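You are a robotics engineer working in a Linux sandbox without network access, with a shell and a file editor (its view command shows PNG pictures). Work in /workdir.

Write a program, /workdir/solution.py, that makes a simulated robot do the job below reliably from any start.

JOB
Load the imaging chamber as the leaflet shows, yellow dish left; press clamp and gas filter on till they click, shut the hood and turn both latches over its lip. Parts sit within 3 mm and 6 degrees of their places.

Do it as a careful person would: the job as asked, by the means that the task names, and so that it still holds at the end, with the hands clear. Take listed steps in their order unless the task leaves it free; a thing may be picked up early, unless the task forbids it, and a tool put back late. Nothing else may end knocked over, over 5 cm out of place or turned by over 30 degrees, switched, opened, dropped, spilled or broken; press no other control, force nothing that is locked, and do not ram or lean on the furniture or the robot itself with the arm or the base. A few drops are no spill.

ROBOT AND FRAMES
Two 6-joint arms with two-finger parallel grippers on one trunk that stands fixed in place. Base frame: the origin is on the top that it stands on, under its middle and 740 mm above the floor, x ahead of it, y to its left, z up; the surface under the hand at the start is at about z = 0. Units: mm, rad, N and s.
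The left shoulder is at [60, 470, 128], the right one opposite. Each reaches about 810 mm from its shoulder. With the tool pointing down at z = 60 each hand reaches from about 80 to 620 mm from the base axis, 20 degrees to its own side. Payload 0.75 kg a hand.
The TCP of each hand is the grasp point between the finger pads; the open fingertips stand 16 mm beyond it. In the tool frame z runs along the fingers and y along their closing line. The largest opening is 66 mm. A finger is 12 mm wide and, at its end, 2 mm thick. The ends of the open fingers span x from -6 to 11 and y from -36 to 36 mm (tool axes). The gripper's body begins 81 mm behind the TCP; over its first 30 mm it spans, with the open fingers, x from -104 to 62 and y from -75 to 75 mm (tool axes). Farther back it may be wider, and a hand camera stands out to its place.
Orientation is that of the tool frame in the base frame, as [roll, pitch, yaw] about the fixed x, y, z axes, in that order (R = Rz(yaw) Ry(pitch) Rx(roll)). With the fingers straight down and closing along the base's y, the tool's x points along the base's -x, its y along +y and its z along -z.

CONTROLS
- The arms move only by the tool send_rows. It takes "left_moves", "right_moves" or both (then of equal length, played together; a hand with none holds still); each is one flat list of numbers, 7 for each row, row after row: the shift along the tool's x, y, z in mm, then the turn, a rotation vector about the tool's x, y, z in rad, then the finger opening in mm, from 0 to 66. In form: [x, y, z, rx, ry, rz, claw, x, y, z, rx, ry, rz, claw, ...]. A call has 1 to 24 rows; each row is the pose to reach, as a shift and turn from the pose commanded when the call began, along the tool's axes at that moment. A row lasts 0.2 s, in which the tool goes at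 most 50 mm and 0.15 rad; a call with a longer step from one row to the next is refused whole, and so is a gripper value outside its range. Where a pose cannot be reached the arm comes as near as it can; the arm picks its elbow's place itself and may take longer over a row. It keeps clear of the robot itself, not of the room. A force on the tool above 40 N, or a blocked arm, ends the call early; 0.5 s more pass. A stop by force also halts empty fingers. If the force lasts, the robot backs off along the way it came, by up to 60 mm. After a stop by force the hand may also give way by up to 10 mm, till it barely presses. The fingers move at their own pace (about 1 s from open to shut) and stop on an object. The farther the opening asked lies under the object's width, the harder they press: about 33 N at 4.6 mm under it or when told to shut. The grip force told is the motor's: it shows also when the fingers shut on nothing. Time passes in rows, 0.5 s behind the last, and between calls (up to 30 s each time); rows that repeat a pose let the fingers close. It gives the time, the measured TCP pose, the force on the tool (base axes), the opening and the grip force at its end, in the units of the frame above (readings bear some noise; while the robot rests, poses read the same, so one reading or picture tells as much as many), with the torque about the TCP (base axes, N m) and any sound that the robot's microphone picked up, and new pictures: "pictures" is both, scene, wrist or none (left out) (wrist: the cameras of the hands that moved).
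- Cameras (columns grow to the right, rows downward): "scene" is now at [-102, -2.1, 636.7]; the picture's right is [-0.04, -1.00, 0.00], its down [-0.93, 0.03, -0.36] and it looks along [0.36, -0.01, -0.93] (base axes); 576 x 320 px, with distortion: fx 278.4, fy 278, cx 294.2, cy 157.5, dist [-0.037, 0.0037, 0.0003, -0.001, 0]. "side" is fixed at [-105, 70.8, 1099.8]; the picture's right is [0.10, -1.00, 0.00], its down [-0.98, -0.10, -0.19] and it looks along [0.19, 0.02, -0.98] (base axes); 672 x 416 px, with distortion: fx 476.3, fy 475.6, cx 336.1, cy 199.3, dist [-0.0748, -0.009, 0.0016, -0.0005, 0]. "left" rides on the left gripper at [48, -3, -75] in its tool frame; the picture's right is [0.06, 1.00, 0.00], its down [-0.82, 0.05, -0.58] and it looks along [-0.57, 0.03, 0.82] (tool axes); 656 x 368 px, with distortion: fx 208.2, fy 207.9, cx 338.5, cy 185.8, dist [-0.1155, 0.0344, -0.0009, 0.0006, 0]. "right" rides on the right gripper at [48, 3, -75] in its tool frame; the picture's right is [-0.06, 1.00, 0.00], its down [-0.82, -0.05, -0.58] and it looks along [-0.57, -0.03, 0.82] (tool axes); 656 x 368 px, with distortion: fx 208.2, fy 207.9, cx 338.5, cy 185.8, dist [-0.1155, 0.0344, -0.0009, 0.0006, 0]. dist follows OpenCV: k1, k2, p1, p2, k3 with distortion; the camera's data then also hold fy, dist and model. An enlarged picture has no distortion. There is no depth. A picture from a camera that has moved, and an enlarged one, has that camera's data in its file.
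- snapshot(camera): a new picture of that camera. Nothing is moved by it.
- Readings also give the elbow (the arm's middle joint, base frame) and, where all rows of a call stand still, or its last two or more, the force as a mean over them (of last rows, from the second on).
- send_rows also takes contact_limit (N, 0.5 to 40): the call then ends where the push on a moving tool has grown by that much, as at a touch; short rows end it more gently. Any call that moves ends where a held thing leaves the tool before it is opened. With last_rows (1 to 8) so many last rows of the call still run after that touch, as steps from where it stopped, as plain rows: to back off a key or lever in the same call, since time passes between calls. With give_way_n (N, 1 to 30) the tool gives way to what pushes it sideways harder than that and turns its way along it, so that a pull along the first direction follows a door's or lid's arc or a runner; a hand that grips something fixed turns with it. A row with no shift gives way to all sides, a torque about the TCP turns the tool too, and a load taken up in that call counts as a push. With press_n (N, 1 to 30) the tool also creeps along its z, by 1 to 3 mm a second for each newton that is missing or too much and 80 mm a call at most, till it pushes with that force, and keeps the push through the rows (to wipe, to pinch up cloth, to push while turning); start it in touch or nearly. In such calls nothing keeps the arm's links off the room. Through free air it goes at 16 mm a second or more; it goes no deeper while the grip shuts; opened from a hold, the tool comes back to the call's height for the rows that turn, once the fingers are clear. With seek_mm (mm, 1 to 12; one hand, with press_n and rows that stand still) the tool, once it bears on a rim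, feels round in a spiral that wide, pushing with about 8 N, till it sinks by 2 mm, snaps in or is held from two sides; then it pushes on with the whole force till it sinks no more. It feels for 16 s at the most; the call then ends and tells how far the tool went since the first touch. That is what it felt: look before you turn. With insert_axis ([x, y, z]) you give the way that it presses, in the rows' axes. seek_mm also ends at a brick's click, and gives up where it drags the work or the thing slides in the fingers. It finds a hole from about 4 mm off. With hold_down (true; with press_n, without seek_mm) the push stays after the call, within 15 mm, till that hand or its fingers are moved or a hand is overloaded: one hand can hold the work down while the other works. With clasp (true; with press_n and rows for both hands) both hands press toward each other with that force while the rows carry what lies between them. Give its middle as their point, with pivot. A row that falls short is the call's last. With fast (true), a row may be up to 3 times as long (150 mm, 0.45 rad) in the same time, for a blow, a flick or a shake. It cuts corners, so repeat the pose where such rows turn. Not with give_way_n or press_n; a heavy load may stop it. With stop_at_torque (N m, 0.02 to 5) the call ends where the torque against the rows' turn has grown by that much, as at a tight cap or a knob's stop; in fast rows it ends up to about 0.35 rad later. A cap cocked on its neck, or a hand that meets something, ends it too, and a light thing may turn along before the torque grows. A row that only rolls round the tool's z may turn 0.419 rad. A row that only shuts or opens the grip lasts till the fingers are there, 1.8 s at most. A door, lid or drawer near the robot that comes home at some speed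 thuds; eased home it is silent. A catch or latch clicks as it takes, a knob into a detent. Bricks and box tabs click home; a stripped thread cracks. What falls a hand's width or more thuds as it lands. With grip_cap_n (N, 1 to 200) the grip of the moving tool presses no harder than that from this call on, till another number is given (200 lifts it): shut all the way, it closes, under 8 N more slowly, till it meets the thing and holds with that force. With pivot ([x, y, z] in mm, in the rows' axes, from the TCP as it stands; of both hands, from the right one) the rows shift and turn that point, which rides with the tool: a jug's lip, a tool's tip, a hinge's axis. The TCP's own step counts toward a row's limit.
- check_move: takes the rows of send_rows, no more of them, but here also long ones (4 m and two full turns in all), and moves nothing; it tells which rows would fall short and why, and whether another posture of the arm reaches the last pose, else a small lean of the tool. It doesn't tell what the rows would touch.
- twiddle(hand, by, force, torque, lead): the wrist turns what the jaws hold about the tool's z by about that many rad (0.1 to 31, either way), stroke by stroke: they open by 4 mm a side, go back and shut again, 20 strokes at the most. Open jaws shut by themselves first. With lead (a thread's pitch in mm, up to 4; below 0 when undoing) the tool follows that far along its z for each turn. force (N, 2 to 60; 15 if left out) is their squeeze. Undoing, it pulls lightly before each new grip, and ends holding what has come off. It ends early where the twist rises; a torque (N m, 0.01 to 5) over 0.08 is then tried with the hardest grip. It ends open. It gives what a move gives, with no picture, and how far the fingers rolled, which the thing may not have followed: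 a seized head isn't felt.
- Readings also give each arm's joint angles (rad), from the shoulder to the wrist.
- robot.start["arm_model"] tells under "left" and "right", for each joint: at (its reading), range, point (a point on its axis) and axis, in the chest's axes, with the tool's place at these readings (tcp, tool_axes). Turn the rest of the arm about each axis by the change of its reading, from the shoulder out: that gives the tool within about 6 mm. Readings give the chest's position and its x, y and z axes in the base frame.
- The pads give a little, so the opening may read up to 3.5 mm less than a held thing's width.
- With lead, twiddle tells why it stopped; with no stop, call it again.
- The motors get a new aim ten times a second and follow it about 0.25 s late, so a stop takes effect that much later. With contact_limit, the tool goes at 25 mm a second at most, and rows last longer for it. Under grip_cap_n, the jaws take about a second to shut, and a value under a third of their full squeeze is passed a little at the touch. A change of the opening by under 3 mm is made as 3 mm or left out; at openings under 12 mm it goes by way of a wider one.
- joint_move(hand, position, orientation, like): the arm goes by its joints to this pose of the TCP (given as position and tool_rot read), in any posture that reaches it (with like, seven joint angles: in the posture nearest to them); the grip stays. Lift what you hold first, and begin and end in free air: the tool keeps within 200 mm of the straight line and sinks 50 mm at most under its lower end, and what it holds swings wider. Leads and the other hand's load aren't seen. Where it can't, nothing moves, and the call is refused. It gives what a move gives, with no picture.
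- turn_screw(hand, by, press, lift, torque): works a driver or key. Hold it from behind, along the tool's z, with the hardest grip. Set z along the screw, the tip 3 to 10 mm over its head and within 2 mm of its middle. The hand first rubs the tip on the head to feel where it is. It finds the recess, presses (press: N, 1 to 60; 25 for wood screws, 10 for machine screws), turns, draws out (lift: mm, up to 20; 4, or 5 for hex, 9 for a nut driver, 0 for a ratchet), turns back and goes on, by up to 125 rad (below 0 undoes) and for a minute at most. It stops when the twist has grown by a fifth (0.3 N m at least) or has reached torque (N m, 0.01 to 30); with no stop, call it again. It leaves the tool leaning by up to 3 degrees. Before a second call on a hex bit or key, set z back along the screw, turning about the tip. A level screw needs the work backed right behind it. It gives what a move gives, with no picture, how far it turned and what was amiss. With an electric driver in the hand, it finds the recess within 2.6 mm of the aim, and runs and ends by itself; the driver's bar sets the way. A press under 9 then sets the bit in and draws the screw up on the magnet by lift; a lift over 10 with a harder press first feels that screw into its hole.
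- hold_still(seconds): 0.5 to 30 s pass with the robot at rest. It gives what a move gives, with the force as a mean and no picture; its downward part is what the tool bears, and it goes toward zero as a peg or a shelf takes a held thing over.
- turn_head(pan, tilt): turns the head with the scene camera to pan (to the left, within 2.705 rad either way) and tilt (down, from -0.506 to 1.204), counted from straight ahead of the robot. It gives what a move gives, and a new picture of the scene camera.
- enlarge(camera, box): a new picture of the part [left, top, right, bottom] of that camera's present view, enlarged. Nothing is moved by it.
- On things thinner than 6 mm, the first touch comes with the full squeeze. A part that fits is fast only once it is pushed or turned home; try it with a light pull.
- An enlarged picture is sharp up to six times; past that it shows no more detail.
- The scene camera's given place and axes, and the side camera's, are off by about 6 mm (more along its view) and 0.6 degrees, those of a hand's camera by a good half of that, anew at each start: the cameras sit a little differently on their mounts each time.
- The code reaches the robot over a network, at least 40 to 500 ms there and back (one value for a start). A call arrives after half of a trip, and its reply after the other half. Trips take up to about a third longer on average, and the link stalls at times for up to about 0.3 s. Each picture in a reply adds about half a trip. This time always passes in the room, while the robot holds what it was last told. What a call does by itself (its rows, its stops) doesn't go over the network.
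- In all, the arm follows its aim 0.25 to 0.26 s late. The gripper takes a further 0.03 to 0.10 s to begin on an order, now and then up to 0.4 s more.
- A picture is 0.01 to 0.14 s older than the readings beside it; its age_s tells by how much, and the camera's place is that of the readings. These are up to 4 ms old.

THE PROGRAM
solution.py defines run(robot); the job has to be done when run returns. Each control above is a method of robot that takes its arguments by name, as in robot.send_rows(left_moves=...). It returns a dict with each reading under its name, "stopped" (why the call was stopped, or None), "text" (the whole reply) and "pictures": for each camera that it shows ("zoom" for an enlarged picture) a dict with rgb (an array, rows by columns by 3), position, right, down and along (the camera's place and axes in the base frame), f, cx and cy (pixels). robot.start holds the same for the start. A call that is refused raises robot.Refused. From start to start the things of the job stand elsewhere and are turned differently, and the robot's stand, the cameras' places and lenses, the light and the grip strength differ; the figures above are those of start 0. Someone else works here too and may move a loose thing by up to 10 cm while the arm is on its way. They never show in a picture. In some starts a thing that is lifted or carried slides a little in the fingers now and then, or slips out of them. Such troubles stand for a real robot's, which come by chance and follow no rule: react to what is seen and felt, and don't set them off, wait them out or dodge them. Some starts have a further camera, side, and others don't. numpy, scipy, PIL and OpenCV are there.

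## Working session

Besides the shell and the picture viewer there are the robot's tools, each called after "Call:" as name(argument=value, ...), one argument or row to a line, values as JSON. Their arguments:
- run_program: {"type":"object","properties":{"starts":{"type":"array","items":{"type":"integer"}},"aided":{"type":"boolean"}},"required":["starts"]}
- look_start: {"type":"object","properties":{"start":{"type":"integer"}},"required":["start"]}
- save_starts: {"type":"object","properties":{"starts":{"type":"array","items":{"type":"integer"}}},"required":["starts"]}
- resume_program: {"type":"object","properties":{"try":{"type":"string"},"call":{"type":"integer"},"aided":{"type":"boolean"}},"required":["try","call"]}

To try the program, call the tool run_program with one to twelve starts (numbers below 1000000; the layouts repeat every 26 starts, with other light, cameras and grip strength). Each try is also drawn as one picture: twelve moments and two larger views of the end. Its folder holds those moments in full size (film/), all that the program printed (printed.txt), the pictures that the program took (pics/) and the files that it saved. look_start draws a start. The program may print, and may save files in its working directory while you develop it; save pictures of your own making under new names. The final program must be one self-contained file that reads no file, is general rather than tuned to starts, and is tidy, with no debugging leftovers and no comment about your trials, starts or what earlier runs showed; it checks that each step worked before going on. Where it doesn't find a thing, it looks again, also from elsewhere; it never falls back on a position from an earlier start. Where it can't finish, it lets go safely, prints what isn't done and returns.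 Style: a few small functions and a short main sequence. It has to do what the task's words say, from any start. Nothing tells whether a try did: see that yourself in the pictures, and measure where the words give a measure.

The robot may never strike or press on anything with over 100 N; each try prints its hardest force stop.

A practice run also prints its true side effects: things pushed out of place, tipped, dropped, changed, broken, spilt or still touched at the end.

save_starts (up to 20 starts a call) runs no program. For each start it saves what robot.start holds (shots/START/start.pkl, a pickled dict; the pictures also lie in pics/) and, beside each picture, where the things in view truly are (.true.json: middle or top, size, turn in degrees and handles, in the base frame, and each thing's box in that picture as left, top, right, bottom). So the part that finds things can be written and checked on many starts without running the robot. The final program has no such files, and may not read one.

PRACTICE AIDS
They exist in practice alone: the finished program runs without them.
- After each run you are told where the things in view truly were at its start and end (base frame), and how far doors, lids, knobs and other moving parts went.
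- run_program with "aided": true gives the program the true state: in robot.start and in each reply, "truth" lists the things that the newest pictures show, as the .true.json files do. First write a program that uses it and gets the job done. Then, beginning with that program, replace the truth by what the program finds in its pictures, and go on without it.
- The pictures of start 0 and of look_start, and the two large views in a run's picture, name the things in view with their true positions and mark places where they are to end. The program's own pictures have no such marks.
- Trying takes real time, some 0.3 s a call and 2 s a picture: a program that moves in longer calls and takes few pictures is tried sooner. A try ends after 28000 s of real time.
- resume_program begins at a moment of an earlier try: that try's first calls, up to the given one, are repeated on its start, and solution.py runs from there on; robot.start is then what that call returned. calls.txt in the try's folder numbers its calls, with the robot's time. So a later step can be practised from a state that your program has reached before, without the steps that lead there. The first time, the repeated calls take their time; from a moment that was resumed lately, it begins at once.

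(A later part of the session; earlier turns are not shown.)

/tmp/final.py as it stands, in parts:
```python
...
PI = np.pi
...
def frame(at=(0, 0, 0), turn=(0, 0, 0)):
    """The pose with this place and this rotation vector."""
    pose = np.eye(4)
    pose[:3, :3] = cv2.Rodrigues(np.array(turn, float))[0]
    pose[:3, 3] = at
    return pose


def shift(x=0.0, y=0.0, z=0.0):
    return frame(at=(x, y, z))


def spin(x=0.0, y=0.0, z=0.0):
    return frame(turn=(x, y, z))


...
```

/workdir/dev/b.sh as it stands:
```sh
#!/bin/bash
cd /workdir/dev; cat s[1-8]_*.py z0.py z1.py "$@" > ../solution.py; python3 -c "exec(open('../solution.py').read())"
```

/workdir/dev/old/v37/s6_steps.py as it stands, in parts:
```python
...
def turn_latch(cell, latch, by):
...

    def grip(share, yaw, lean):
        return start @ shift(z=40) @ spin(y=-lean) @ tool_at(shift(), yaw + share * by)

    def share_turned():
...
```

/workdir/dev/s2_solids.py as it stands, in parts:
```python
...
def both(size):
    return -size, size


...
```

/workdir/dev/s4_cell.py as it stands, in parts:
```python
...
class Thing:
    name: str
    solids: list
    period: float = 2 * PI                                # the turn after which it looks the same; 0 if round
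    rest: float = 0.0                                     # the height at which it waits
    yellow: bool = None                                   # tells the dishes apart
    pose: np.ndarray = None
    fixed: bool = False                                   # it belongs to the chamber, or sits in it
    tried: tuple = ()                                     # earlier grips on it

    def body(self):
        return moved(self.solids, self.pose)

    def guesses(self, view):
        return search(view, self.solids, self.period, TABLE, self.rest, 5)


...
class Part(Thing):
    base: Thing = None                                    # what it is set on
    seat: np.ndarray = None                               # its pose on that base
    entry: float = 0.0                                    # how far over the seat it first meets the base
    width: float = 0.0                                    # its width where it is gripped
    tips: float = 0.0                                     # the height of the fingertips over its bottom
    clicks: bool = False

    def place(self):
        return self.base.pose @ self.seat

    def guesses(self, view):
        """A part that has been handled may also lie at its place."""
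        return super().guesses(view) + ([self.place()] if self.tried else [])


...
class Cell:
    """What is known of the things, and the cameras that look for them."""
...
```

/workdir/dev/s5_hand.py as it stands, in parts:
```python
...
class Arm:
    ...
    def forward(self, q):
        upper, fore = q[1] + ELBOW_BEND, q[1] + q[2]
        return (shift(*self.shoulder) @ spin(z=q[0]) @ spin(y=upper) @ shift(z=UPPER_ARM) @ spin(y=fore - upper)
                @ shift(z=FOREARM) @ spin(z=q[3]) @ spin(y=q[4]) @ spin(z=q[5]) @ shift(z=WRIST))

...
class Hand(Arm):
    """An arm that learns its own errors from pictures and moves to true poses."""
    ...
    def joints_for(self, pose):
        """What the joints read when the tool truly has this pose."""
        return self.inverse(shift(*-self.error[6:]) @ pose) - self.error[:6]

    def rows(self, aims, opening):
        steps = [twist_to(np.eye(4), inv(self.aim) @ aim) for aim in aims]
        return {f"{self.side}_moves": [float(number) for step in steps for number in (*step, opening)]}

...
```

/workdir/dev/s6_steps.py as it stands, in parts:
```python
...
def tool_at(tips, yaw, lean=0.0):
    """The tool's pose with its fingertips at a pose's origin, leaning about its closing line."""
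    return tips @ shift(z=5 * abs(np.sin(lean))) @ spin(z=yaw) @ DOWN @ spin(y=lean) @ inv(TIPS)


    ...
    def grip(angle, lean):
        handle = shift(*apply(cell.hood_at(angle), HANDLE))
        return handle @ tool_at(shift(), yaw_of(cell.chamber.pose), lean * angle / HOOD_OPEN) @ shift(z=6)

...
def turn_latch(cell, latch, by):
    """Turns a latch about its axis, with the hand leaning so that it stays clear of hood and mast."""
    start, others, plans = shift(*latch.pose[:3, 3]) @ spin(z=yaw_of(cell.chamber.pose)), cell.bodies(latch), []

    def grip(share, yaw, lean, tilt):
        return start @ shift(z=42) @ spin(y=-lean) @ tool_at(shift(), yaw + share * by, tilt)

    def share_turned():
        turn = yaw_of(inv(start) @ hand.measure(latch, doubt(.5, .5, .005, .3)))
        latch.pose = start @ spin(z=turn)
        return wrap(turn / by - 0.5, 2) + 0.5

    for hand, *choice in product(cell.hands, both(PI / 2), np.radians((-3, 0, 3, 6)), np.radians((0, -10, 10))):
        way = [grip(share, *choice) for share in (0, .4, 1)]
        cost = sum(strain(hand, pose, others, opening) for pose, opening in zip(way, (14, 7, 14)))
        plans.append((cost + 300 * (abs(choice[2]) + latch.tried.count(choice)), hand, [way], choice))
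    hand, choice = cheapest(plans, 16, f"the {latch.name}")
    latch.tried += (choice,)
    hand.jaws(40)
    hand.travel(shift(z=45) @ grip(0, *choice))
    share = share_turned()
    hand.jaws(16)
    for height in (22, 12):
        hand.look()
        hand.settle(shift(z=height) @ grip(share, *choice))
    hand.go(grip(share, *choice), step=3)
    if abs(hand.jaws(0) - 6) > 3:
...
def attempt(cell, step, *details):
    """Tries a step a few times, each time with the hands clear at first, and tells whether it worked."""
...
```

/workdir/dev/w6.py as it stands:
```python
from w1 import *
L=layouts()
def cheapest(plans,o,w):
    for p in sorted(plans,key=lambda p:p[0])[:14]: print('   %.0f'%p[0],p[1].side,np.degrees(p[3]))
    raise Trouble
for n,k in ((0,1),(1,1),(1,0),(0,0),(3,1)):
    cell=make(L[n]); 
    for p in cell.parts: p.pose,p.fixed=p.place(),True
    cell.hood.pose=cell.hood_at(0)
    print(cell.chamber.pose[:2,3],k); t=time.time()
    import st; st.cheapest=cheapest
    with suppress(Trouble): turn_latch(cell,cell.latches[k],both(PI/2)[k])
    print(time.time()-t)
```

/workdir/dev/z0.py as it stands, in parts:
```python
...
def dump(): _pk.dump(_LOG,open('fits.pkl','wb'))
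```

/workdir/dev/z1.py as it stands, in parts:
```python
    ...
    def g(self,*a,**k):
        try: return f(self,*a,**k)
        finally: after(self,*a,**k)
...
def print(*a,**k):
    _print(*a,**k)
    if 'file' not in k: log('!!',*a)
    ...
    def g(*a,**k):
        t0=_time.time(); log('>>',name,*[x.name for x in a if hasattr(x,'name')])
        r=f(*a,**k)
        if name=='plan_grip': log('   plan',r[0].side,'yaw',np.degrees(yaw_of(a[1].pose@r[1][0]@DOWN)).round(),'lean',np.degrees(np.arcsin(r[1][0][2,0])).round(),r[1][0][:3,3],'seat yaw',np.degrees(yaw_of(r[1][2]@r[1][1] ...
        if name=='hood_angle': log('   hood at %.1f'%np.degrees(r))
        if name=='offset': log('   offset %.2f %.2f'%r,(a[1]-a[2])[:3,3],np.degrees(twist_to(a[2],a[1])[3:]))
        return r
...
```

```bash
cd /workdir; for s in 58 56 84 32; do echo == $s; awk '/>> turn_latch right/{c++} c>=1' runs/040_start$s/log.txt | grep -v "look err\|marks\|settled" | cut -c1-260 | head -36; done; for s in 61 54; do echo == $s; awk '/>> turn_latch right/{c++} c>=1' runs/040_start$s/log.txt | grep "reach"; done
```

```text
== 58
>> turn_latch right latch
!! forced ('left', -3, 10)
   reaches left [89.8  8.8 58.2] 12 False
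   reaches left [89.8  8.8 58.2] 6 True
left t=145 rows 1 at [250.1 471.1 258.9] F [-1.1 -0.7 -2.4] open 39.8 
left t=152 rows 28 at [ 90.    9.4 116.7] F [-1.1 17.8 -3. ] open 39.8 
left t=153 rows 1 at [ 89.9   9.3 116.7] F [-2.1 16.2 -2.9] open 39.8 
    fit 39 LATCH q=0.75 n=64 d=[-0.2 -0.3  0. ] [ 0.1 -0.  -0.4]
left t=154 rows 1 at [ 88.7   8.4 118.3] F [-1.6 16.2 -3.4] open 15.8 
left t=155 rows 1 at [ 88.7   8.3 118.4] F [-1.1 15.5 -2.1] open 15.8 
left t=158 rows 11 at [89.   9.2 78.8] F [ 0.3 -3.   5.2] open 15.8 
left t=160 rows 7 at [89.4  9.1 77.9] F [-0.9  2.5  2.5] open 15.8 
left t=161 rows 1 at [89.5  9.2 77.7] F [-0.1  0.2  2.7] open 15.8 
left t=163 rows 6 at [90.5  8.4 72. ] F [-0.1 -2.4  5.1] open 15.8 
left t=164 rows 6 at [90.6  9.7 69.2] F [-0.6  3.5  3.1] open 15.8 
left t=166 rows 7 at [89.8  8.9 69.9] F [0.1 4.6 2.2] open 15.8 
left t=168 rows 5 at [89.6  8.6 59.2] F [-1.  -3.3  6. ] open 15.7 
left t=169 rows 1 at [89.4  8.7 58.8] F [ 0.2 -2.4  6.4] open 7.1 
left t=172 rows 21 at [91.9  9.1 59. ] F [-1.6 10.4 -4.2] open 6.8 stopped in row 12 (left hand): the arm was blocked (hand on something outside); the commanded pose is now the measured one stops so far: 1 stopped in row 12 (left hand): the arm was blocked (ha
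!! the left hand was stopped: stopped in row 12 (left hand): the arm was blocked (hand on something outside); the commanded pose is now the measured one
>> let_go
left t=173 rows 1 at [88.   9.4 59.7] F [-1.7  8.1 -1.2] open 15.7  stops so far: 1
left t=175 rows 6 at [91.2  7.2 80.3] F [ 0.2 -0.1 -6.7] open 15.8  stops so far: 1
left t=182 rows 30 at [260.2 468.3 255. ] F [-6.6 -0.7 -7.4] open 15.8  stops so far: 1
>> turn_latch right latch
   reaches left [88.9 11.6 58. ] 12 False
   reaches left [88.9 11.6 58. ] 6 False
   reaches left [88.1 11.6 58. ] 12 False
   reaches left [88.1 11.6 58. ] 6 False
   reaches left [88.9 11.6 58. ] 0 True
left t=185 rows 1 at [253.2 469.7 261.6] F [-1.6 -0.9 -2.1] open 39.8  stops so far: 1
left t=192 rows 28 at [ 88.8  15.2 108. ] F [-1.1 14.2 -1.8] open 39.8  stops so far: 1
left t=193 rows 1 at [ 88.8  15.  108.1] F [-0.7 13.4 -2.9] open 39.8  stops so far: 1
    fit 43 LATCH q=0.84 n=64 d=[-0.2 -0.3 -0. ] [ 0.1 -0.  22.1]
left t=194 rows 1 at [ 88.5  15.4 107.8] F [ 0.1 12.  -1. ] open 15.8  stops so far: 1
left t=195 rows 1 at [ 88.5  15.3 107.9] F [-0.6 11.1 -0.7] open 15.8  stops so far: 1
== 56
>> turn_latch right latch
!! forced ('left', -3, 10)
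left t=150 rows 1 at [256.  469.3 259.3] F [ 0.8 -0.4  5.9] open 39.8 
left t=157 rows 28 at [ 90.    7.  102.2] F [-0.8 14.7 -2.7] open 39.8 
left t=158 rows 1 at [ 90.    6.8 102.3] F [-2.  14.3 -1.8] open 39.8 
    fit 36 LATCH q=0.50 n=64 d=[-0.  -0.2  0. ] [ 0. -0. -0.]
    fit 37 LATCH q=0.50 n=64 d=[ 0.  -1.1  0.2] [ 0.2 -0.1 -0. ]
left t=160 rows 1 at [ 87.7   5.3 102.1] F [-0.5  7.4 -0.5] open 15.8 
left t=161 rows 1 at [ 87.7   5.3 102.1] F [-0.8  6.4  0.3] open 15.8 
left t=163 rows 8 at [89.2  5.9 79.1] F [ 0. -1.  5.] open 15.8 
left t=164 rows 1 at [89.2  6.  78.9] F [ 0.3 -0.8  4.8] open 15.8 
left t=166 rows 6 at [90.   5.4 69.5] F [-0.7 -1.5  4.5] open 15.8 
left t=168 rows 5 at [89.2  5.3 58.8] F [ 0.2 -1.5  5.1] open 15.8 
left t=169 rows 1 at [89.1  5.4 58.3] F [ 0.6 -1.1  7.4] open 7.0 
left t=172 rows 21 at [91.3  6.2 58.2] F [-3.4 13.4 -5.1] open 6.8 stopped in row 12 (left hand): the arm was blocked (hand on something outside); the commanded pose is now the measured one stops so far: 1 stopped in row 12 (left hand): the arm was blocked (ha
!! the left hand was stopped: stopped in row 12 (left hand): the arm was blocked (hand on something outside); the commanded pose is now the measured one
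>> let_go
left t=173 rows 1 at [87.5  6.1 59.1] F [-1.6  7.3 -0.7] open 15.8  stops so far: 1
left t=175 rows 7 at [90.9  2.4 80.5] F [-0.1 -1.9 -7.3] open 16.0  stops so far: 1
left t=182 rows 30 at [259.  469.4 253.9] F [-6.1 -0.5 -6.3] open 16.0  stops so far: 1
>> turn_latch right latch
   reaches left [88.5  8.2 58. ] 12 False
   reaches left [88.5  8.2 58. ] 6 True
left t=185 rows 1 at [255.9 466.9 258.1] F [ 6.1 -0.4  3.3] open 40.0  stops so far: 1
left t=192 rows 28 at [ 88.5  13.  106.7] F [-0.7 13.4 -1.6] open 40.0  stops so far: 1
left t=193 rows 1 at [ 88.4  12.9 106.8] F [-1.1 13.  -1.8] open 40.0  stops so far: 1
    fit 41 LATCH q=0.75 n=64 d=[-0.2 -0.1 -0. ] [ 0.  -0.  22.7]
left t=194 rows 1 at [ 88.5  13.1 106.7] F [ 0.  10.2 -1.3] open 16.0  stops so far: 1
left t=195 rows 1 at [ 88.5  13.  106.7] F [-1.1 10.9  0.6] open 16.0  stops so far: 1
left t=200 rows 22 at [89.6 11.9 70.3] F [0.7 0.1 4.3] open 16.0  stops so far: 1
left t=202 rows 8 at [89.3 11.6 74.4] F [ 0.2 -1.9  3.9] open 16.0  stops so far: 1
left t=204 rows 7 at [89.4  9.3 76.5] F [-0.5 -0.3  4.5] open 16.0  stops so far: 1
left t=206 rows 7 at [89.9  9.  78.8] F [-1.2  1.9  4.1] open 16.0  stops so far: 1
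left t=207 rows 1 at [89.9  9.1 78.7] F [-0.9  1.3  4.4] open 16.0  stops so far: 1
left t=209 rows 6 at [89.3  8.4 70.4] F [-0.8 -1.8  5.3] open 16.0  stops so far: 1
left t=211 rows 6 at [88.   8.7 58.4] F [-0.5 -0.9  6.3] open 15.8  stops so far: 1
== 84
>> turn_latch right latch
!! forced ('right', 3, -10)
   reaches right [86.6 21.6 59.1] 12 False
   reaches right [86.6 21.6 59.1] 6 True
right t=187 rows 1 at [ 246.5 -468.5  254.6] F [ 0.8 -0.9  0.6] open 39.9 
right t=195 rows 30 at [ 87.2  18.8 108.1] F [ -0.2 -14.   -2.6] open 39.9 
right t=196 rows 1 at [ 87.1  19.  108.1] F [ -0.2 -13.5  -1.9] open 39.9 
    fit 37 LATCH q=0.94 n=64 d=[-0.1 -0.2 -0.1] [ 0.  -0.   0.6]
right t=198 rows 1 at [103.3  27.1 111.3] F [ -0.2 -12.9  -1.8] open 15.9 
right t=199 rows 1 at [103.4  27.4 111.4] F [ -0.1 -12.2  -1.9] open 15.9 
right t=203 rows 11 at [87.9 17.5 73.9] F [1.7 4.1 2.9] open 15.9  right hand out of reach, approached as far as the arm can: row 9 (row 9: the arm would meet the robot's body; short by 4.0 mm and 0.0 rad)
!! the right hand was stopped: out of reach
>> let_go
right t=204 rows 1 at [87.3 16.4 73.4] F [ 0.2 -7.5  0. ] open 24.9 
right t=206 rows 7 at [86.1 11.2 89.4] F [-0.3  2.5 -7.1] open 24.9 
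right t=214 rows 30 at [ 250.3 -466.5  254.9] F [-5.5  1.3 -8.3] open 24.9 
>> turn_latch right latch
   reaches left [87.5 19.2 58. ] 12 False
   reaches left [87.5 19.2 58. ] 6 False
   reaches left [86.7 19.2 58. ] 12 False
   reaches left [87.5 19.2 58. ] 0 True
left t=219 rows 1 at [252.1 475.  259.7] F [0.1 0.1 2. ] open 39.9 
left t=227 rows 28 at [ 87.5  21.5 116.8] F [-0.1 14.7 -3. ] open 39.9 
left t=228 rows 1 at [ 87.1  20.8 116.7] F [-0.5 14.1 -2.4] open 39.9 
    fit 40 LATCH q=0.95 n=64 d=[ 0. -0. -0.] [ 0.   0.  -0.2]
left t=230 rows 1 at [ 86.   21.2 117.4] F [-0.2 13.9 -2.3] open 15.9 
left t=231 rows 1 at [ 86.   21.1 117.6] F [-1.3 14.  -2.5] open 15.9 
left t=235 rows 11 at [86.7 19.8 79. ] F [-1.2 -1.8  5.2] open 15.9 
left t=237 rows 7 at [87.8 19.7 79.2] F [0.8 3.1 2.2] open 15.9 
left t=238 rows 1 at [87.8 19.9 79. ] F [0.2 2.4 2.5] open 15.9 
left t=241 rows 6 at [87.3 19.7 70.2] F [-0.2 -1.6  4.8] open 15.9 
left t=244 rows 6 at [87.3 19.7 56.1] F [ 0.3 -4.5  4.1] open 15.9 
left t=245 rows 1 at [87.2 19.9 55.3] F [-0.1  5.7  0.9] open 6.9 
left t=250 rows 21 at [89.9 22.9 55.4] F [ 1.  -8.4 -5.9] open 6.9 
>> let_go
left t=252 rows 1 at [89.9 22.9 55.6] F [ 0.  -7.2 -3.5] open 15.0 
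== 32
>> turn_latch right latch
!! forced ('right', 3, -10)
   reaches right [89.  16.5 59.1] 12 False
   reaches right [89.  16.5 59.1] 6 True
right t=165 rows 1 at [ 250.8 -469.3  254.6] F [ 0.   0.3 -0.1] open 40.0 
right t=172 rows 30 at [ 89.4  13.8 108.8] F [ -0.9 -13.9  -2. ] open 40.0 
right t=173 rows 1 at [ 89.3  13.9 108.8] F [ -0.7 -13.9  -2. ] open 40.0 
    fit 37 LATCH q=0.94 n=64 d=[-0.3 -0.1 -0.1] [0. 0. 1.]
right t=175 rows 1 at [105.3  16.5 113.1] F [ -1.4 -12.3  -2.2] open 15.9 
right t=176 rows 1 at [105.3  16.6 113.2] F [ -1.7 -11.7  -2.3] open 15.9 
right t=179 rows 11 at [89.2 13.7 76.2] F [0.1 1.8 4.6] open 15.9  right hand out of reach, approached as far as the arm can: row 9 (row 9: the arm would meet the robot's body; short by 3.0 mm and 0.0 rad)
!! the right hand was stopped: out of reach
>> let_go
right t=180 rows 1 at [89.5 13.  74. ] F [0.5 4.  3.6] open 25.0 
right t=183 rows 7 at [89.2  7.2 88.3] F [ 0.9  2.4 -7.2] open 25.0 
right t=190 rows 30 at [ 250.  -469.7  251.2] F [-5.   0.2 -6.4] open 25.0 
>> turn_latch right latch
   reaches left [89.8 14.1 58. ] 12 False
   reaches left [89.8 14.1 58. ] 6 False
   reaches left [89.  14.1 58. ] 12 False
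   reaches left [89.  11.4 58.2] 12 False
   reaches left [89.8 14.1 58. ] 0 True
left t=194 rows 1 at [252.3 470.  258.9] F [0.5 0.7 2. ] open 39.8 
left t=201 rows 28 at [ 89.   15.8 115.7] F [-0.3 13.8 -4.1] open 39.8 
left t=202 rows 1 at [ 89.   15.7 115.8] F [-0.1 14.4 -2.7] open 39.8 
    fit 40 LATCH q=0.95 n=64 d=[-0.  -0.1  0. ] [ 0.   0.  -0.6]
left t=204 rows 1 at [ 87.   16.1 116.2] F [ 0.1 14.7 -3.4] open 15.8 
left t=205 rows 1 at [ 87.   16.  116.2] F [-1.2 13.  -2. ] open 15.8 
left t=208 rows 11 at [88.6 14.3 79.6] F [ 0.2 -1.8  5.4] open 15.8 
left t=210 rows 6 at [89.2 14.9 77. ] F [0.1 5.6 1.1] open 15.8 
left t=212 rows 7 at [90.1 14.9 79.8] F [-0.5  2.1  3.6] open 15.8 
left t=214 rows 6 at [90.2 14.9 79.7] F [0.  2.1 4.3] open 15.8 
left t=216 rows 6 at [91.  13.2 79.5] F [-0.6  6.4  1.6] open 15.8 
left t=218 rows 1 at [91.  13.2 79.4] F [-0.5  5.2  0.4] open 15.8 
left t=220 rows 6 at [89.3 14.3 71.8] F [-0.1 -2.6  4.3] open 15.8 
left t=222 rows 6 at [89.  13.7 59.4] F [-0.1 -2.4  4.7] open 15.8 
== 61
   reaches right [72.6 10.6 59.1] 12 False
   reaches right [72.6 10.6 59.1] 6 False
   reaches right [72.6 10.6 59.1] 0 False
!! no hand reaches the right latch
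== 54
   reaches right [89.3 12.6 59.1] 12 False
   reaches right [89.3 12.6 59.1] 6 False
   reaches right [89.3 12.6 59.1] 0 False
!! no hand reaches the right latch
   reaches left [90.2 10.2 58. ] 12 False
   reaches left [90.2 10.2 58. ] 6 True
```

```bash
cd /workdir/dev; python3 - <<'E'
def sub(f,a,b):
    s=open(f).read(); assert s.count(a)==1,(f,a,s.count(a)); open(f,'w').write(s.replace(a,b))
sub('s6_steps.py','''    """Turns a latch about its axis, with the hand leaning so that it stays clear of hood and mast."""''','''    """Turns a latch about its axis, with the hand leaning away from the hood as far as the mast allows."""''')
sub('s6_steps.py','''    def grip(share, yaw, lean, tilt):
        return start @ shift(z=42) @ spin(y=-lean) @ tool_at(shift(), yaw + share * by, tilt)
''','''    def grip(share, yaw, lean):
        return start @ shift(z=42) @ spin(y=-lean) @ tool_at(shift(), yaw + share * by)
''')
sub('s6_steps.py','''    for hand, *choice in product(cell.hands, both(PI / 2), np.radians((-3, 0, 3, 6)), np.radians((0, -10, 10))):
''','''    for hand, *choice in product(cell.hands, both(PI / 2), np.radians((0, 3, 6))):
''')
sub('s6_steps.py','''        plans.append((cost + 300 * (abs(choice[2]) + latch.tried.count(choice)), hand, [way], choice))
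''','''        plans.append((cost, hand, [way], choice))
''')
sub('s6_steps.py','''    latch.tried += (choice,)
''','')
sub('s4_cell.py','''    tried: tuple = ()                                     # earlier grips on it
''','')
sub('s4_cell.py','''    clicks: bool = False
''','''    clicks: bool = False
    tried: tuple = ()                                     # the tool's poses at earlier grips
''')
E
cat > zq.py <<'E'

def spare_of(hand,poses,lead):
    lo,hi=-12,20
    while hi-lo>1.1:
        m=(lo+hi)/2
        aims=[hand.forward(hand.joints_for(shift(-m)@p)+hand.sag+lead) for p in poses]
        if 'short' in hand.robot.check_move(**hand.rows(aims,8))['text']: hi=m
        else: lo=m
    return lo
_go=Hand.go
def _g(hand,*goals,step=20.0):
    import inspect
    f=inspect.stack()[1]
    if f.function=='turn_latch' and 'right' in f.frame.f_locals['latch'].name:
        L=f.frame.f_locals; g=lambda s,z=0: shift(z=z)@L['grip'](s,*L['choice'])
        print('SP',hand.side,np.degrees(L['choice']),'each',[spare_of(hand,[g(0,12),g(s,12),g(s)],0) for s in (0,.25,.5,1)],'turn',spare_of(hand,[g(0,12),g(0),g(.5),g(1)],0),'lead',spare_of(hand,[g(0,12),g(0)],hand.lead))
    return _go(hand,*goals,step=step)
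Hand.go=_g
def run(robot):
    cell=Cell(robot)
    try:
        attempt(cell,Cell.set_up); attempt(cell,Cell.survey); attempt(cell,shut_hood)
        for latch,by in zip(cell.latches,both(PI/2)): attempt(cell,turn_latch,latch,by)
        attempt(cell,clear_hands)
    finally: dump()
E
./b.sh zq.py
```

```text
(no output)
```

Call:
run_program(
  starts=[61,84,58,32,78,87,104,106],
  aided=true,
)

```text
start 61: the program ran to its end; ended at 225 s after 142 calls; force stops 0; side effects: none; picture: runs/041_start61/film.png
truly, at the start (base frame, mm): wick trough middle [237.0, 330.0, 10.0], turned -79.0 degrees; dish carrier middle [150.0, 306.0, 17.0], turned -97.0 degrees; imaging dish middle [-3.0, -167.0, 7.0], turned -80.0 degrees; dish cover middle [157.0, -150.0, 5.0], turned -90.0 degrees; imaging dish middle [92.0, -132.0, 7.0], turned -114.0 degrees; dish cover middle [22.0, -90.0, 5.0], turned -73.0 degrees; dish clamp middle [7.0, 206.0, 8.0], turned -76.0 degrees; gas filter middle [280.0, -200.0, 24.0], turned -107.0 degrees; leaflet middle [402.0, 367.0, 133.0], turned -92.0 degrees; filter peg middle [280.0, -200.0, 7.0], turned -107.0 degrees; chamber hood middle [266.0, 70.0, 85.0], turned to 105.0 degrees (shut 0.0, open 105.0)
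truly, at the end (base frame, mm): wick trough middle [237.0, 330.0, 10.0], turned -79.0 degrees; dish carrier middle [150.0, 306.0, 17.0], turned -97.0 degrees; imaging dish middle [-3.0, -167.0, 7.0], turned -80.0 degrees; dish cover middle [157.0, -150.0, 5.0], turned -90.0 degrees; imaging dish middle [92.0, -132.0, 7.0], turned -114.0 degrees; dish cover middle [22.0, -90.0, 5.0], turned -73.0 degrees; dish clamp middle [7.0, 206.0, 8.0], turned -76.0 degrees; gas filter middle [280.0, -200.0, 24.0], turned -107.0 degrees; leaflet middle [402.0, 367.0, 133.0], turned -92.0 degrees; filter peg middle [280.0, -200.0, 7.0], turned -107.0 degrees; left hood latch middle [88.0, 125.0, 38.0], turned to 90.0 degrees (shut 90.0, open 0.0)
truly, parts that move: chamber hood turns from 0 (shut) to 105 (open) degrees: 105 at the start, -0 to 105 on the way, -0 at the end; left hood latch turns from 90 (shut) to 0 (open) degrees: 0 at the start, 0 to 90 on the way, 90 at the end; right hood latch turns from 90 (shut) to 0 (open) degrees: 0 at the start, 0 to 90 on the way, 90 at the end
SP left [-90.   0.] each [14.0, 17.0, 19.0, 19.0] turn 14.0 lead 11.0

start 84: the program ran to its end; ended at 253 s after 147 calls; force stops 0; side effects: none; picture: runs/041_start84/film.png
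truly, at the start (base frame, mm): wick trough middle [261.0, 282.0, 10.0], turned -90.0 degrees; dish carrier middle [144.0, 277.0, 17.0], turned -82.0 degrees; imaging dish middle [53.0, -254.0, 7.0], turned -99.0 degrees; dish cover middle [218.0, -136.0, 5.0], turned -72.0 degrees; imaging dish middle [92.0, -104.0, 7.0], turned -107.0 degrees; dish cover middle [225.0, -219.0, 5.0], turned -91.0 degrees; dish clamp middle [25.0, 293.0, 8.0], turned -59.0 degrees; gas filter middle [307.0, -167.0, 24.0], turned -61.0 degrees; leaflet middle [401.0, 338.0, 133.0], turned -92.0 degrees; chamber hood middle [266.0, 70.0, 85.0], turned to 105.0 degrees (shut 0.0, open 105.0); filter peg middle [307.0, -167.0, 7.0], turned -61.0 degrees; left hood latch middle [87.0, 126.0, 38.0], turned to 0.0 degrees (shut 90.0, open 0.0)
truly, at the end (base frame, mm): wick trough middle [261.0, 282.0, 10.0], turned -90.0 degrees; dish carrier middle [144.0, 277.0, 17.0], turned -82.0 degrees; imaging dish middle [53.0, -254.0, 7.0], turned -99.0 degrees; dish cover middle [218.0, -136.0, 5.0], turned -72.0 degrees; imaging dish middle [92.0, -104.0, 7.0], turned -107.0 degrees; dish cover middle [225.0, -219.0, 5.0], turned -91.0 degrees; dish clamp middle [25.0, 293.0, 8.0], turned -59.0 degrees; gas filter middle [307.0, -167.0, 24.0], turned -61.0 degrees; leaflet middle [401.0, 338.0, 133.0], turned -92.0 degrees; filter peg middle [307.0, -167.0, 7.0], turned -61.0 degrees; left hood latch middle [88.0, 125.0, 38.0], turned to 90.0 degrees (shut 90.0, open 0.0)
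truly, parts that move: chamber hood turns from 0 (shut) to 105 (open) degrees: 105 at the start, -0 to 105 on the way, -0 at the end; left hood latch turns from 90 (shut) to 0 (open) degrees: 0 at the start, 0 to 90 on the way, 90 at the end; right hood latch turns from 90 (shut) to 0 (open) degrees: 0 at the start, 0 to 90 on the way, 90 at the end
SP left [-90.   0.] each [3.0, 6.0, 9.0, 8.0] turn 4.0 lead 1.0

start 58: the program ran to its end; ended at 187 s after 149 calls; force stops 0; side effects: none; picture: runs/041_start58/film.png
truly, at the start (base frame, mm): wick trough middle [261.0, 282.0, 10.0], turned -91.0 degrees; dish carrier middle [145.0, 277.0, 17.0], turned -82.0 degrees; imaging dish middle [53.0, -254.0, 7.0], turned -99.0 degrees; dish cover middle [218.0, -136.0, 5.0], turned -72.0 degrees; imaging dish middle [92.0, -104.0, 7.0], turned -107.0 degrees; dish cover middle [225.0, -219.0, 5.0], turned -91.0 degrees; dish clamp middle [25.0, 292.0, 8.0], turned -59.0 degrees; gas filter middle [307.0, -167.0, 24.0], turned -61.0 degrees; chamber hood middle [266.0, 70.0, 85.0], turned to 105.0 degrees (shut 0.0, open 105.0); leaflet middle [401.0, 338.0, 133.0], turned -92.0 degrees; right hood latch middle [87.0, 14.0, 38.0], turned to 0.0 degrees (shut 90.0, open 0.0); filter peg middle [307.0, -167.0, 7.0], turned -61.0 degrees; left hood latch middle [87.0, 126.0, 38.0], turned to 0.0 degrees (shut 90.0, open 0.0)
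truly, at the end (base frame, mm): wick trough middle [261.0, 282.0, 10.0], turned -91.0 degrees; dish carrier middle [145.0, 277.0, 17.0], turned -82.0 degrees; imaging dish middle [53.0, -254.0, 7.0], turned -99.0 degrees; dish cover middle [218.0, -136.0, 5.0], turned -72.0 degrees; imaging dish middle [92.0, -104.0, 7.0], turned -107.0 degrees; dish cover middle [225.0, -219.0, 5.0], turned -91.0 degrees; dish clamp middle [25.0, 292.0, 8.0], turned -59.0 degrees; gas filter middle [307.0, -167.0, 24.0], turned -61.0 degrees; leaflet middle [401.0, 338.0, 133.0], turned -92.0 degrees; filter peg middle [307.0, -167.0, 7.0], turned -61.0 degrees; left hood latch middle [88.0, 125.0, 38.0], turned to 90.0 degrees (shut 90.0, open 0.0)
truly, parts that move: chamber hood turns from 0 (shut) to 105 (open) degrees: 105 at the start, -0 to 105 on the way, -0 at the end; right hood latch turns from 90 (shut) to 0 (open) degrees: 0 at the start, 0 to 90 on the way, 90 at the end; left hood latch turns from 90 (shut) to 0 (open) degrees: 0 at the start, 0 to 90 on the way, 90 at the end
SP left [-90.   0.] each [5.0, 7.0, 9.0, 9.0] turn 5.0 lead 2.0

start 32: the program ran to its end; ended at 219 s after 149 calls; force stops 0; side effects: none; picture: runs/041_start32/film.png
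truly, at the start (base frame, mm): wick trough middle [261.0, 282.0, 10.0], turned -91.0 degrees; dish carrier middle [145.0, 277.0, 17.0], turned -82.0 degrees; imaging dish middle [53.0, -254.0, 7.0], turned -99.0 degrees; dish cover middle [218.0, -136.0, 5.0], turned -72.0 degrees; imaging dish middle [92.0, -104.0, 7.0], turned -107.0 degrees; dish cover middle [225.0, -219.0, 5.0], turned -91.0 degrees; dish clamp middle [25.0, 292.0, 8.0], turned -59.0 degrees; gas filter middle [307.0, -167.0, 24.0], turned -61.0 degrees; chamber hood middle [266.0, 70.0, 85.0], turned to 105.0 degrees (shut 0.0, open 105.0); leaflet middle [401.0, 338.0, 133.0], turned -92.0 degrees; filter peg middle [307.0, -167.0, 7.0], turned -61.0 degrees; right hood latch middle [87.0, 14.0, 38.0], turned to 0.0 degrees (shut 90.0, open 0.0); left hood latch middle [87.0, 126.0, 38.0], turned to 0.0 degrees (shut 90.0, open 0.0)
truly, at the end (base frame, mm): wick trough middle [261.0, 282.0, 10.0], turned -91.0 degrees; dish carrier middle [145.0, 277.0, 17.0], turned -82.0 degrees; imaging dish middle [53.0, -254.0, 7.0], turned -99.0 degrees; dish cover middle [218.0, -136.0, 5.0], turned -72.0 degrees; imaging dish middle [92.0, -104.0, 7.0], turned -107.0 degrees; dish cover middle [225.0, -219.0, 5.0], turned -91.0 degrees; dish clamp middle [25.0, 292.0, 8.0], turned -59.0 degrees; gas filter middle [307.0, -167.0, 24.0], turned -61.0 degrees; leaflet middle [401.0, 338.0, 133.0], turned -92.0 degrees; filter peg middle [307.0, -167.0, 7.0], turned -61.0 degrees; left hood latch middle [88.0, 125.0, 38.0], turned to 90.0 degrees (shut 90.0, open 0.0)
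truly, parts that move: chamber hood turns from 0 (shut) to 105 (open) degrees: 105 at the start, -0 to 105 on the way, -0 at the end; right hood latch turns from 90 (shut) to 0 (open) degrees: 0 at the start, 0 to 90 on the way, 90 at the end; left hood latch turns from 90 (shut) to 0 (open) degrees: 0 at the start, 0 to 90 on the way, 90 at the end
SP left [-90.   0.] each [4.0, 7.0, 9.0, 9.0] turn 4.0 lead 1.0

start 78: the program ran to its end; ended at 196 s after 145 calls; force stops 0; side effects: none; picture: runs/041_start78/film.png
truly, at the start (base frame, mm): wick trough middle [270.0, 264.0, 10.0], turned -84.0 degrees; dish carrier middle [160.0, 316.0, 17.0], turned -97.0 degrees; imaging dish middle [65.0, -191.0, 7.0], turned -87.0 degrees; dish cover middle [148.0, -149.0, 5.0], turned -57.0 degrees; imaging dish middle [51.0, -98.0, 7.0], turned -87.0 degrees; dish cover middle [208.0, -230.0, 5.0], turned -61.0 degrees; dish clamp middle [10.0, 288.0, 8.0], turned -57.0 degrees; gas filter middle [260.0, -126.0, 24.0], turned -76.0 degrees; leaflet middle [423.0, 340.0, 133.0], turned -88.0 degrees; filter peg middle [260.0, -126.0, 7.0], turned -76.0 degrees; chamber hood middle [266.0, 70.0, 85.0], turned to 105.0 degrees (shut 0.0, open 105.0)
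truly, at the end (base frame, mm): wick trough middle [270.0, 264.0, 10.0], turned -84.0 degrees; dish carrier middle [160.0, 316.0, 17.0], turned -97.0 degrees; imaging dish middle [65.0, -191.0, 7.0], turned -87.0 degrees; dish cover middle [148.0, -149.0, 5.0], turned -57.0 degrees; imaging dish middle [51.0, -98.0, 7.0], turned -87.0 degrees; dish cover middle [208.0, -230.0, 5.0], turned -61.0 degrees; dish clamp middle [10.0, 288.0, 8.0], turned -57.0 degrees; gas filter middle [260.0, -126.0, 24.0], turned -76.0 degrees; leaflet middle [423.0, 340.0, 133.0], turned -88.0 degrees; filter peg middle [260.0, -126.0, 7.0], turned -76.0 degrees; left hood latch middle [88.0, 125.0, 38.0], turned to 90.0 degrees (shut 90.0, open 0.0)
truly, parts that move: chamber hood turns from 0 (shut) to 105 (open) degrees: 105 at the start, -0 to 105 on the way, -0 at the end; left hood latch turns from 90 (shut) to 0 (open) degrees: 0 at the start, 0 to 90 on the way, 90 at the end; right hood latch turns from 90 (shut) to 0 (open) degrees: 0 at the start, 0 to 90 on the way, 90 at the end
SP left [-90.   0.] each [12.0, 15.0, 17.0, 16.0] turn 13.0 lead 10.0

start 87: the program ran to its end; ended at 182 s after 145 calls; force stops 0; side effects: none; picture: runs/041_start87/film.png
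truly, at the start (base frame, mm): wick trough middle [237.0, 330.0, 10.0], turned -79.0 degrees; dish carrier middle [150.0, 306.0, 17.0], turned -97.0 degrees; imaging dish middle [-3.0, -167.0, 7.0], turned -80.0 degrees; dish cover middle [157.0, -150.0, 5.0], turned -90.0 degrees; imaging dish middle [92.0, -132.0, 7.0], turned -114.0 degrees; dish cover middle [22.0, -90.0, 5.0], turned -73.0 degrees; dish clamp middle [7.0, 206.0, 8.0], turned -76.0 degrees; gas filter middle [280.0, -200.0, 24.0], turned -107.0 degrees; leaflet middle [402.0, 367.0, 133.0], turned -92.0 degrees; filter peg middle [280.0, -200.0, 7.0], turned -107.0 degrees; chamber hood middle [266.0, 70.0, 85.0], turned to 105.0 degrees (shut 0.0, open 105.0); left hood latch middle [87.0, 126.0, 38.0], turned to 0.0 degrees (shut 90.0, open 0.0)
truly, at the end (base frame, mm): wick trough middle [237.0, 330.0, 10.0], turned -79.0 degrees; dish carrier middle [150.0, 306.0, 17.0], turned -97.0 degrees; imaging dish middle [-3.0, -167.0, 7.0], turned -80.0 degrees; dish cover middle [157.0, -150.0, 5.0], turned -90.0 degrees; imaging dish middle [92.0, -132.0, 7.0], turned -114.0 degrees; dish cover middle [22.0, -90.0, 5.0], turned -73.0 degrees; dish clamp middle [7.0, 206.0, 8.0], turned -76.0 degrees; gas filter middle [280.0, -200.0, 24.0], turned -107.0 degrees; leaflet middle [402.0, 367.0, 133.0], turned -92.0 degrees; filter peg middle [280.0, -200.0, 7.0], turned -107.0 degrees; left hood latch middle [88.0, 125.0, 38.0], turned to 90.0 degrees (shut 90.0, open 0.0)
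truly, parts that move: chamber hood turns from 0 (shut) to 105 (open) degrees: 105 at the start, -0 to 105 on the way, -0 at the end; left hood latch turns from 90 (shut) to 0 (open) degrees: 0 at the start, 0 to 90 on the way, 90 at the end; right hood latch turns from 90 (shut) to 0 (open) degrees: 0 at the start, 0 to 90 on the way, 90 at the end
SP left [-90.   0.] each [14.0, 17.0, 19.0, 19.0] turn 15.0 lead 12.0

start 104: the program ran to its end; ended at 180 s after 143 calls; force stops 0; side effects: none; picture: runs/041_start104/film.png
truly, at the start (base frame, mm): wick trough middle [270.0, 264.0, 10.0], turned -84.0 degrees; dish carrier middle [160.0, 316.0, 17.0], turned -97.0 degrees; imaging dish middle [65.0, -191.0, 7.0], turned -87.0 degrees; dish cover middle [148.0, -149.0, 5.0], turned -57.0 degrees; imaging dish middle [51.0, -98.0, 7.0], turned -87.0 degrees; dish cover middle [208.0, -230.0, 5.0], turned -61.0 degrees; dish clamp middle [10.0, 288.0, 8.0], turned -57.0 degrees; gas filter middle [260.0, -126.0, 24.0], turned -76.0 degrees; leaflet middle [423.0, 340.0, 133.0], turned -88.0 degrees; filter peg middle [260.0, -126.0, 7.0], turned -76.0 degrees
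truly, at the end (base frame, mm): wick trough middle [270.0, 264.0, 10.0], turned -84.0 degrees; dish carrier middle [160.0, 316.0, 17.0], turned -97.0 degrees; imaging dish middle [65.0, -191.0, 7.0], turned -87.0 degrees; dish cover middle [148.0, -149.0, 5.0], turned -57.0 degrees; imaging dish middle [51.0, -98.0, 7.0], turned -87.0 degrees; dish cover middle [208.0, -230.0, 5.0], turned -61.0 degrees; dish clamp middle [10.0, 288.0, 8.0], turned -57.0 degrees; gas filter middle [260.0, -126.0, 24.0], turned -76.0 degrees; leaflet middle [423.0, 340.0, 133.0], turned -88.0 degrees; filter peg middle [260.0, -126.0, 7.0], turned -76.0 degrees; left hood latch middle [88.0, 125.0, 38.0], turned to 90.0 degrees (shut 90.0, open 0.0)
truly, parts that move: chamber hood turns from 0 (shut) to 105 (open) degrees: 105 at the start, -0 to 105 on the way, -0 at the end; left hood latch turns from 90 (shut) to 0 (open) degrees: 0 at the start, 0 to 90 on the way, 90 at the end; right hood latch turns from 90 (shut) to 0 (open) degrees: 0 at the start, 0 to 90 on the way, 90 at the end
SP left [-90.   0.] each [12.0, 15.0, 17.0, 17.0] turn 12.0 lead 11.0

start 106: the program ran to its end; ended at 187 s after 150 calls; force stops 0; side effects: none; picture: runs/041_start106/film.png
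truly, at the start (base frame, mm): wick trough middle [260.0, 280.0, 10.0], turned -92.0 degrees; dish carrier middle [155.0, 281.0, 17.0], turned -107.0 degrees; imaging dish middle [8.0, -217.0, 7.0], turned -100.0 degrees; dish cover middle [158.0, -110.0, 5.0], turned -101.0 degrees; imaging dish middle [9.0, -129.0, 7.0], turned -115.0 degrees; dish cover middle [212.0, -211.0, 5.0], turned -102.0 degrees; dish clamp middle [11.0, 239.0, 8.0], turned -70.0 degrees; gas filter middle [306.0, -193.0, 24.0], turned -81.0 degrees; leaflet middle [394.0, 328.0, 133.0], turned -90.0 degrees; filter peg middle [306.0, -193.0, 7.0], turned -81.0 degrees; chamber hood middle [266.0, 70.0, 85.0], turned to 105.0 degrees (shut 0.0, open 105.0)
truly, at the end (base frame, mm): wick trough middle [260.0, 280.0, 10.0], turned -92.0 degrees; dish carrier middle [155.0, 281.0, 17.0], turned -107.0 degrees; imaging dish middle [8.0, -217.0, 7.0], turned -100.0 degrees; dish cover middle [158.0, -110.0, 5.0], turned -101.0 degrees; imaging dish middle [9.0, -129.0, 7.0], turned -115.0 degrees; dish cover middle [212.0, -211.0, 5.0], turned -102.0 degrees; dish clamp middle [11.0, 239.0, 8.0], turned -70.0 degrees; gas filter middle [306.0, -193.0, 24.0], turned -81.0 degrees; leaflet middle [394.0, 328.0, 133.0], turned -90.0 degrees; filter peg middle [306.0, -193.0, 7.0], turned -81.0 degrees; left hood latch middle [88.0, 125.0, 38.0], turned to 90.0 degrees (shut 90.0, open 0.0)
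truly, parts that move: chamber hood turns from 0 (shut) to 105 (open) degrees: 105 at the start, -0 to 105 on the way, -0 at the end; left hood latch turns from 90 (shut) to 0 (open) degrees: 0 at the start, 0 to 90 on the way, 90 at the end; right hood latch turns from 90 (shut) to 0 (open) degrees: 0 at the start, 0 to 90 on the way, 90 at the end
SP left [-90.   0.] each [7.0, 10.0, 12.0, 12.0] turn 8.0 lead 6.0
```

```bash
cd /workdir/dev; python3 - <<'E'
def sub(f,a,b):
    s=open(f).read(); assert s.count(a)==1,(f,a,s.count(a)); open(f,'w').write(s.replace(a,b))
sub('s6_steps.py','''    """Turns a latch about its axis, with the hand leaning away from the hood as far as the mast allows."""''','''    """Turns a latch about its axis. The hand leans away from the hood, or grips higher and leans away from the mast."""''')
sub('s6_steps.py','start @ shift(z=42) @ spin(y=-lean)','start @ shift(z=42 - 20 * lean) @ spin(y=-lean)')
sub('s6_steps.py','np.radians((0, 3, 6))):','np.radians((-6, -3, 0, 3, 6))):')
E
python3 w6.py | head -40
cat >> zq.py <<'E'
_cheapest=cheapest
_K=[1]
def cheapest(plans,opening,what):
    if 'right latch' in what and _K[0]:
        _K[0]=0
        plans=[(0,*p[1:]) for p in plans if (p[1].side,*np.degrees(p[3]).round())==('left',-90,-6)]
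    return _cheapest(plans,opening,what)
E
./b.sh zq.py
```

```text
[165.  70.] 1
   299 left [-90.  -3.]
   305 left [-90.   0.]
   440 left [-90.   3.]
   821 left [-90.  -6.]
   1460 right [90. -6.]
   inf left [-90.   6.]
   inf left [90. -6.]
   inf left [90. -3.]
   inf left [90.  0.]
   inf left [90.  3.]
   inf left [90.  6.]
   inf right [-90.  -6.]
   inf right [-90.  -3.]
   inf right [-90.   0.]
0.21451663970947266
[165.  20.] 1
   266 left [-90.   0.]
   297 left [-90.  -3.]
   310 left [-90.   3.]
   821 left [-90.  -6.]
   883 right [90. -6.]
   947 left [-90.   6.]
   948 right [90. -3.]
   inf left [90. -6.]
   inf left [90. -3.]
   inf left [90.  0.]
   inf left [90.  3.]
   inf left [90.  6.]
   inf right [-90.  -6.]
   inf right [-90.  -3.]
0.20319604873657227
[165.  20.] 0
   215 right [90.  6.]
   246 right [90.  3.]
   260 right [90.  0.]
   282 left [-90.   0.]
   294 left [-90.  -3.]
   297 right [90. -3.]
   337 left [-90.   3.]
```

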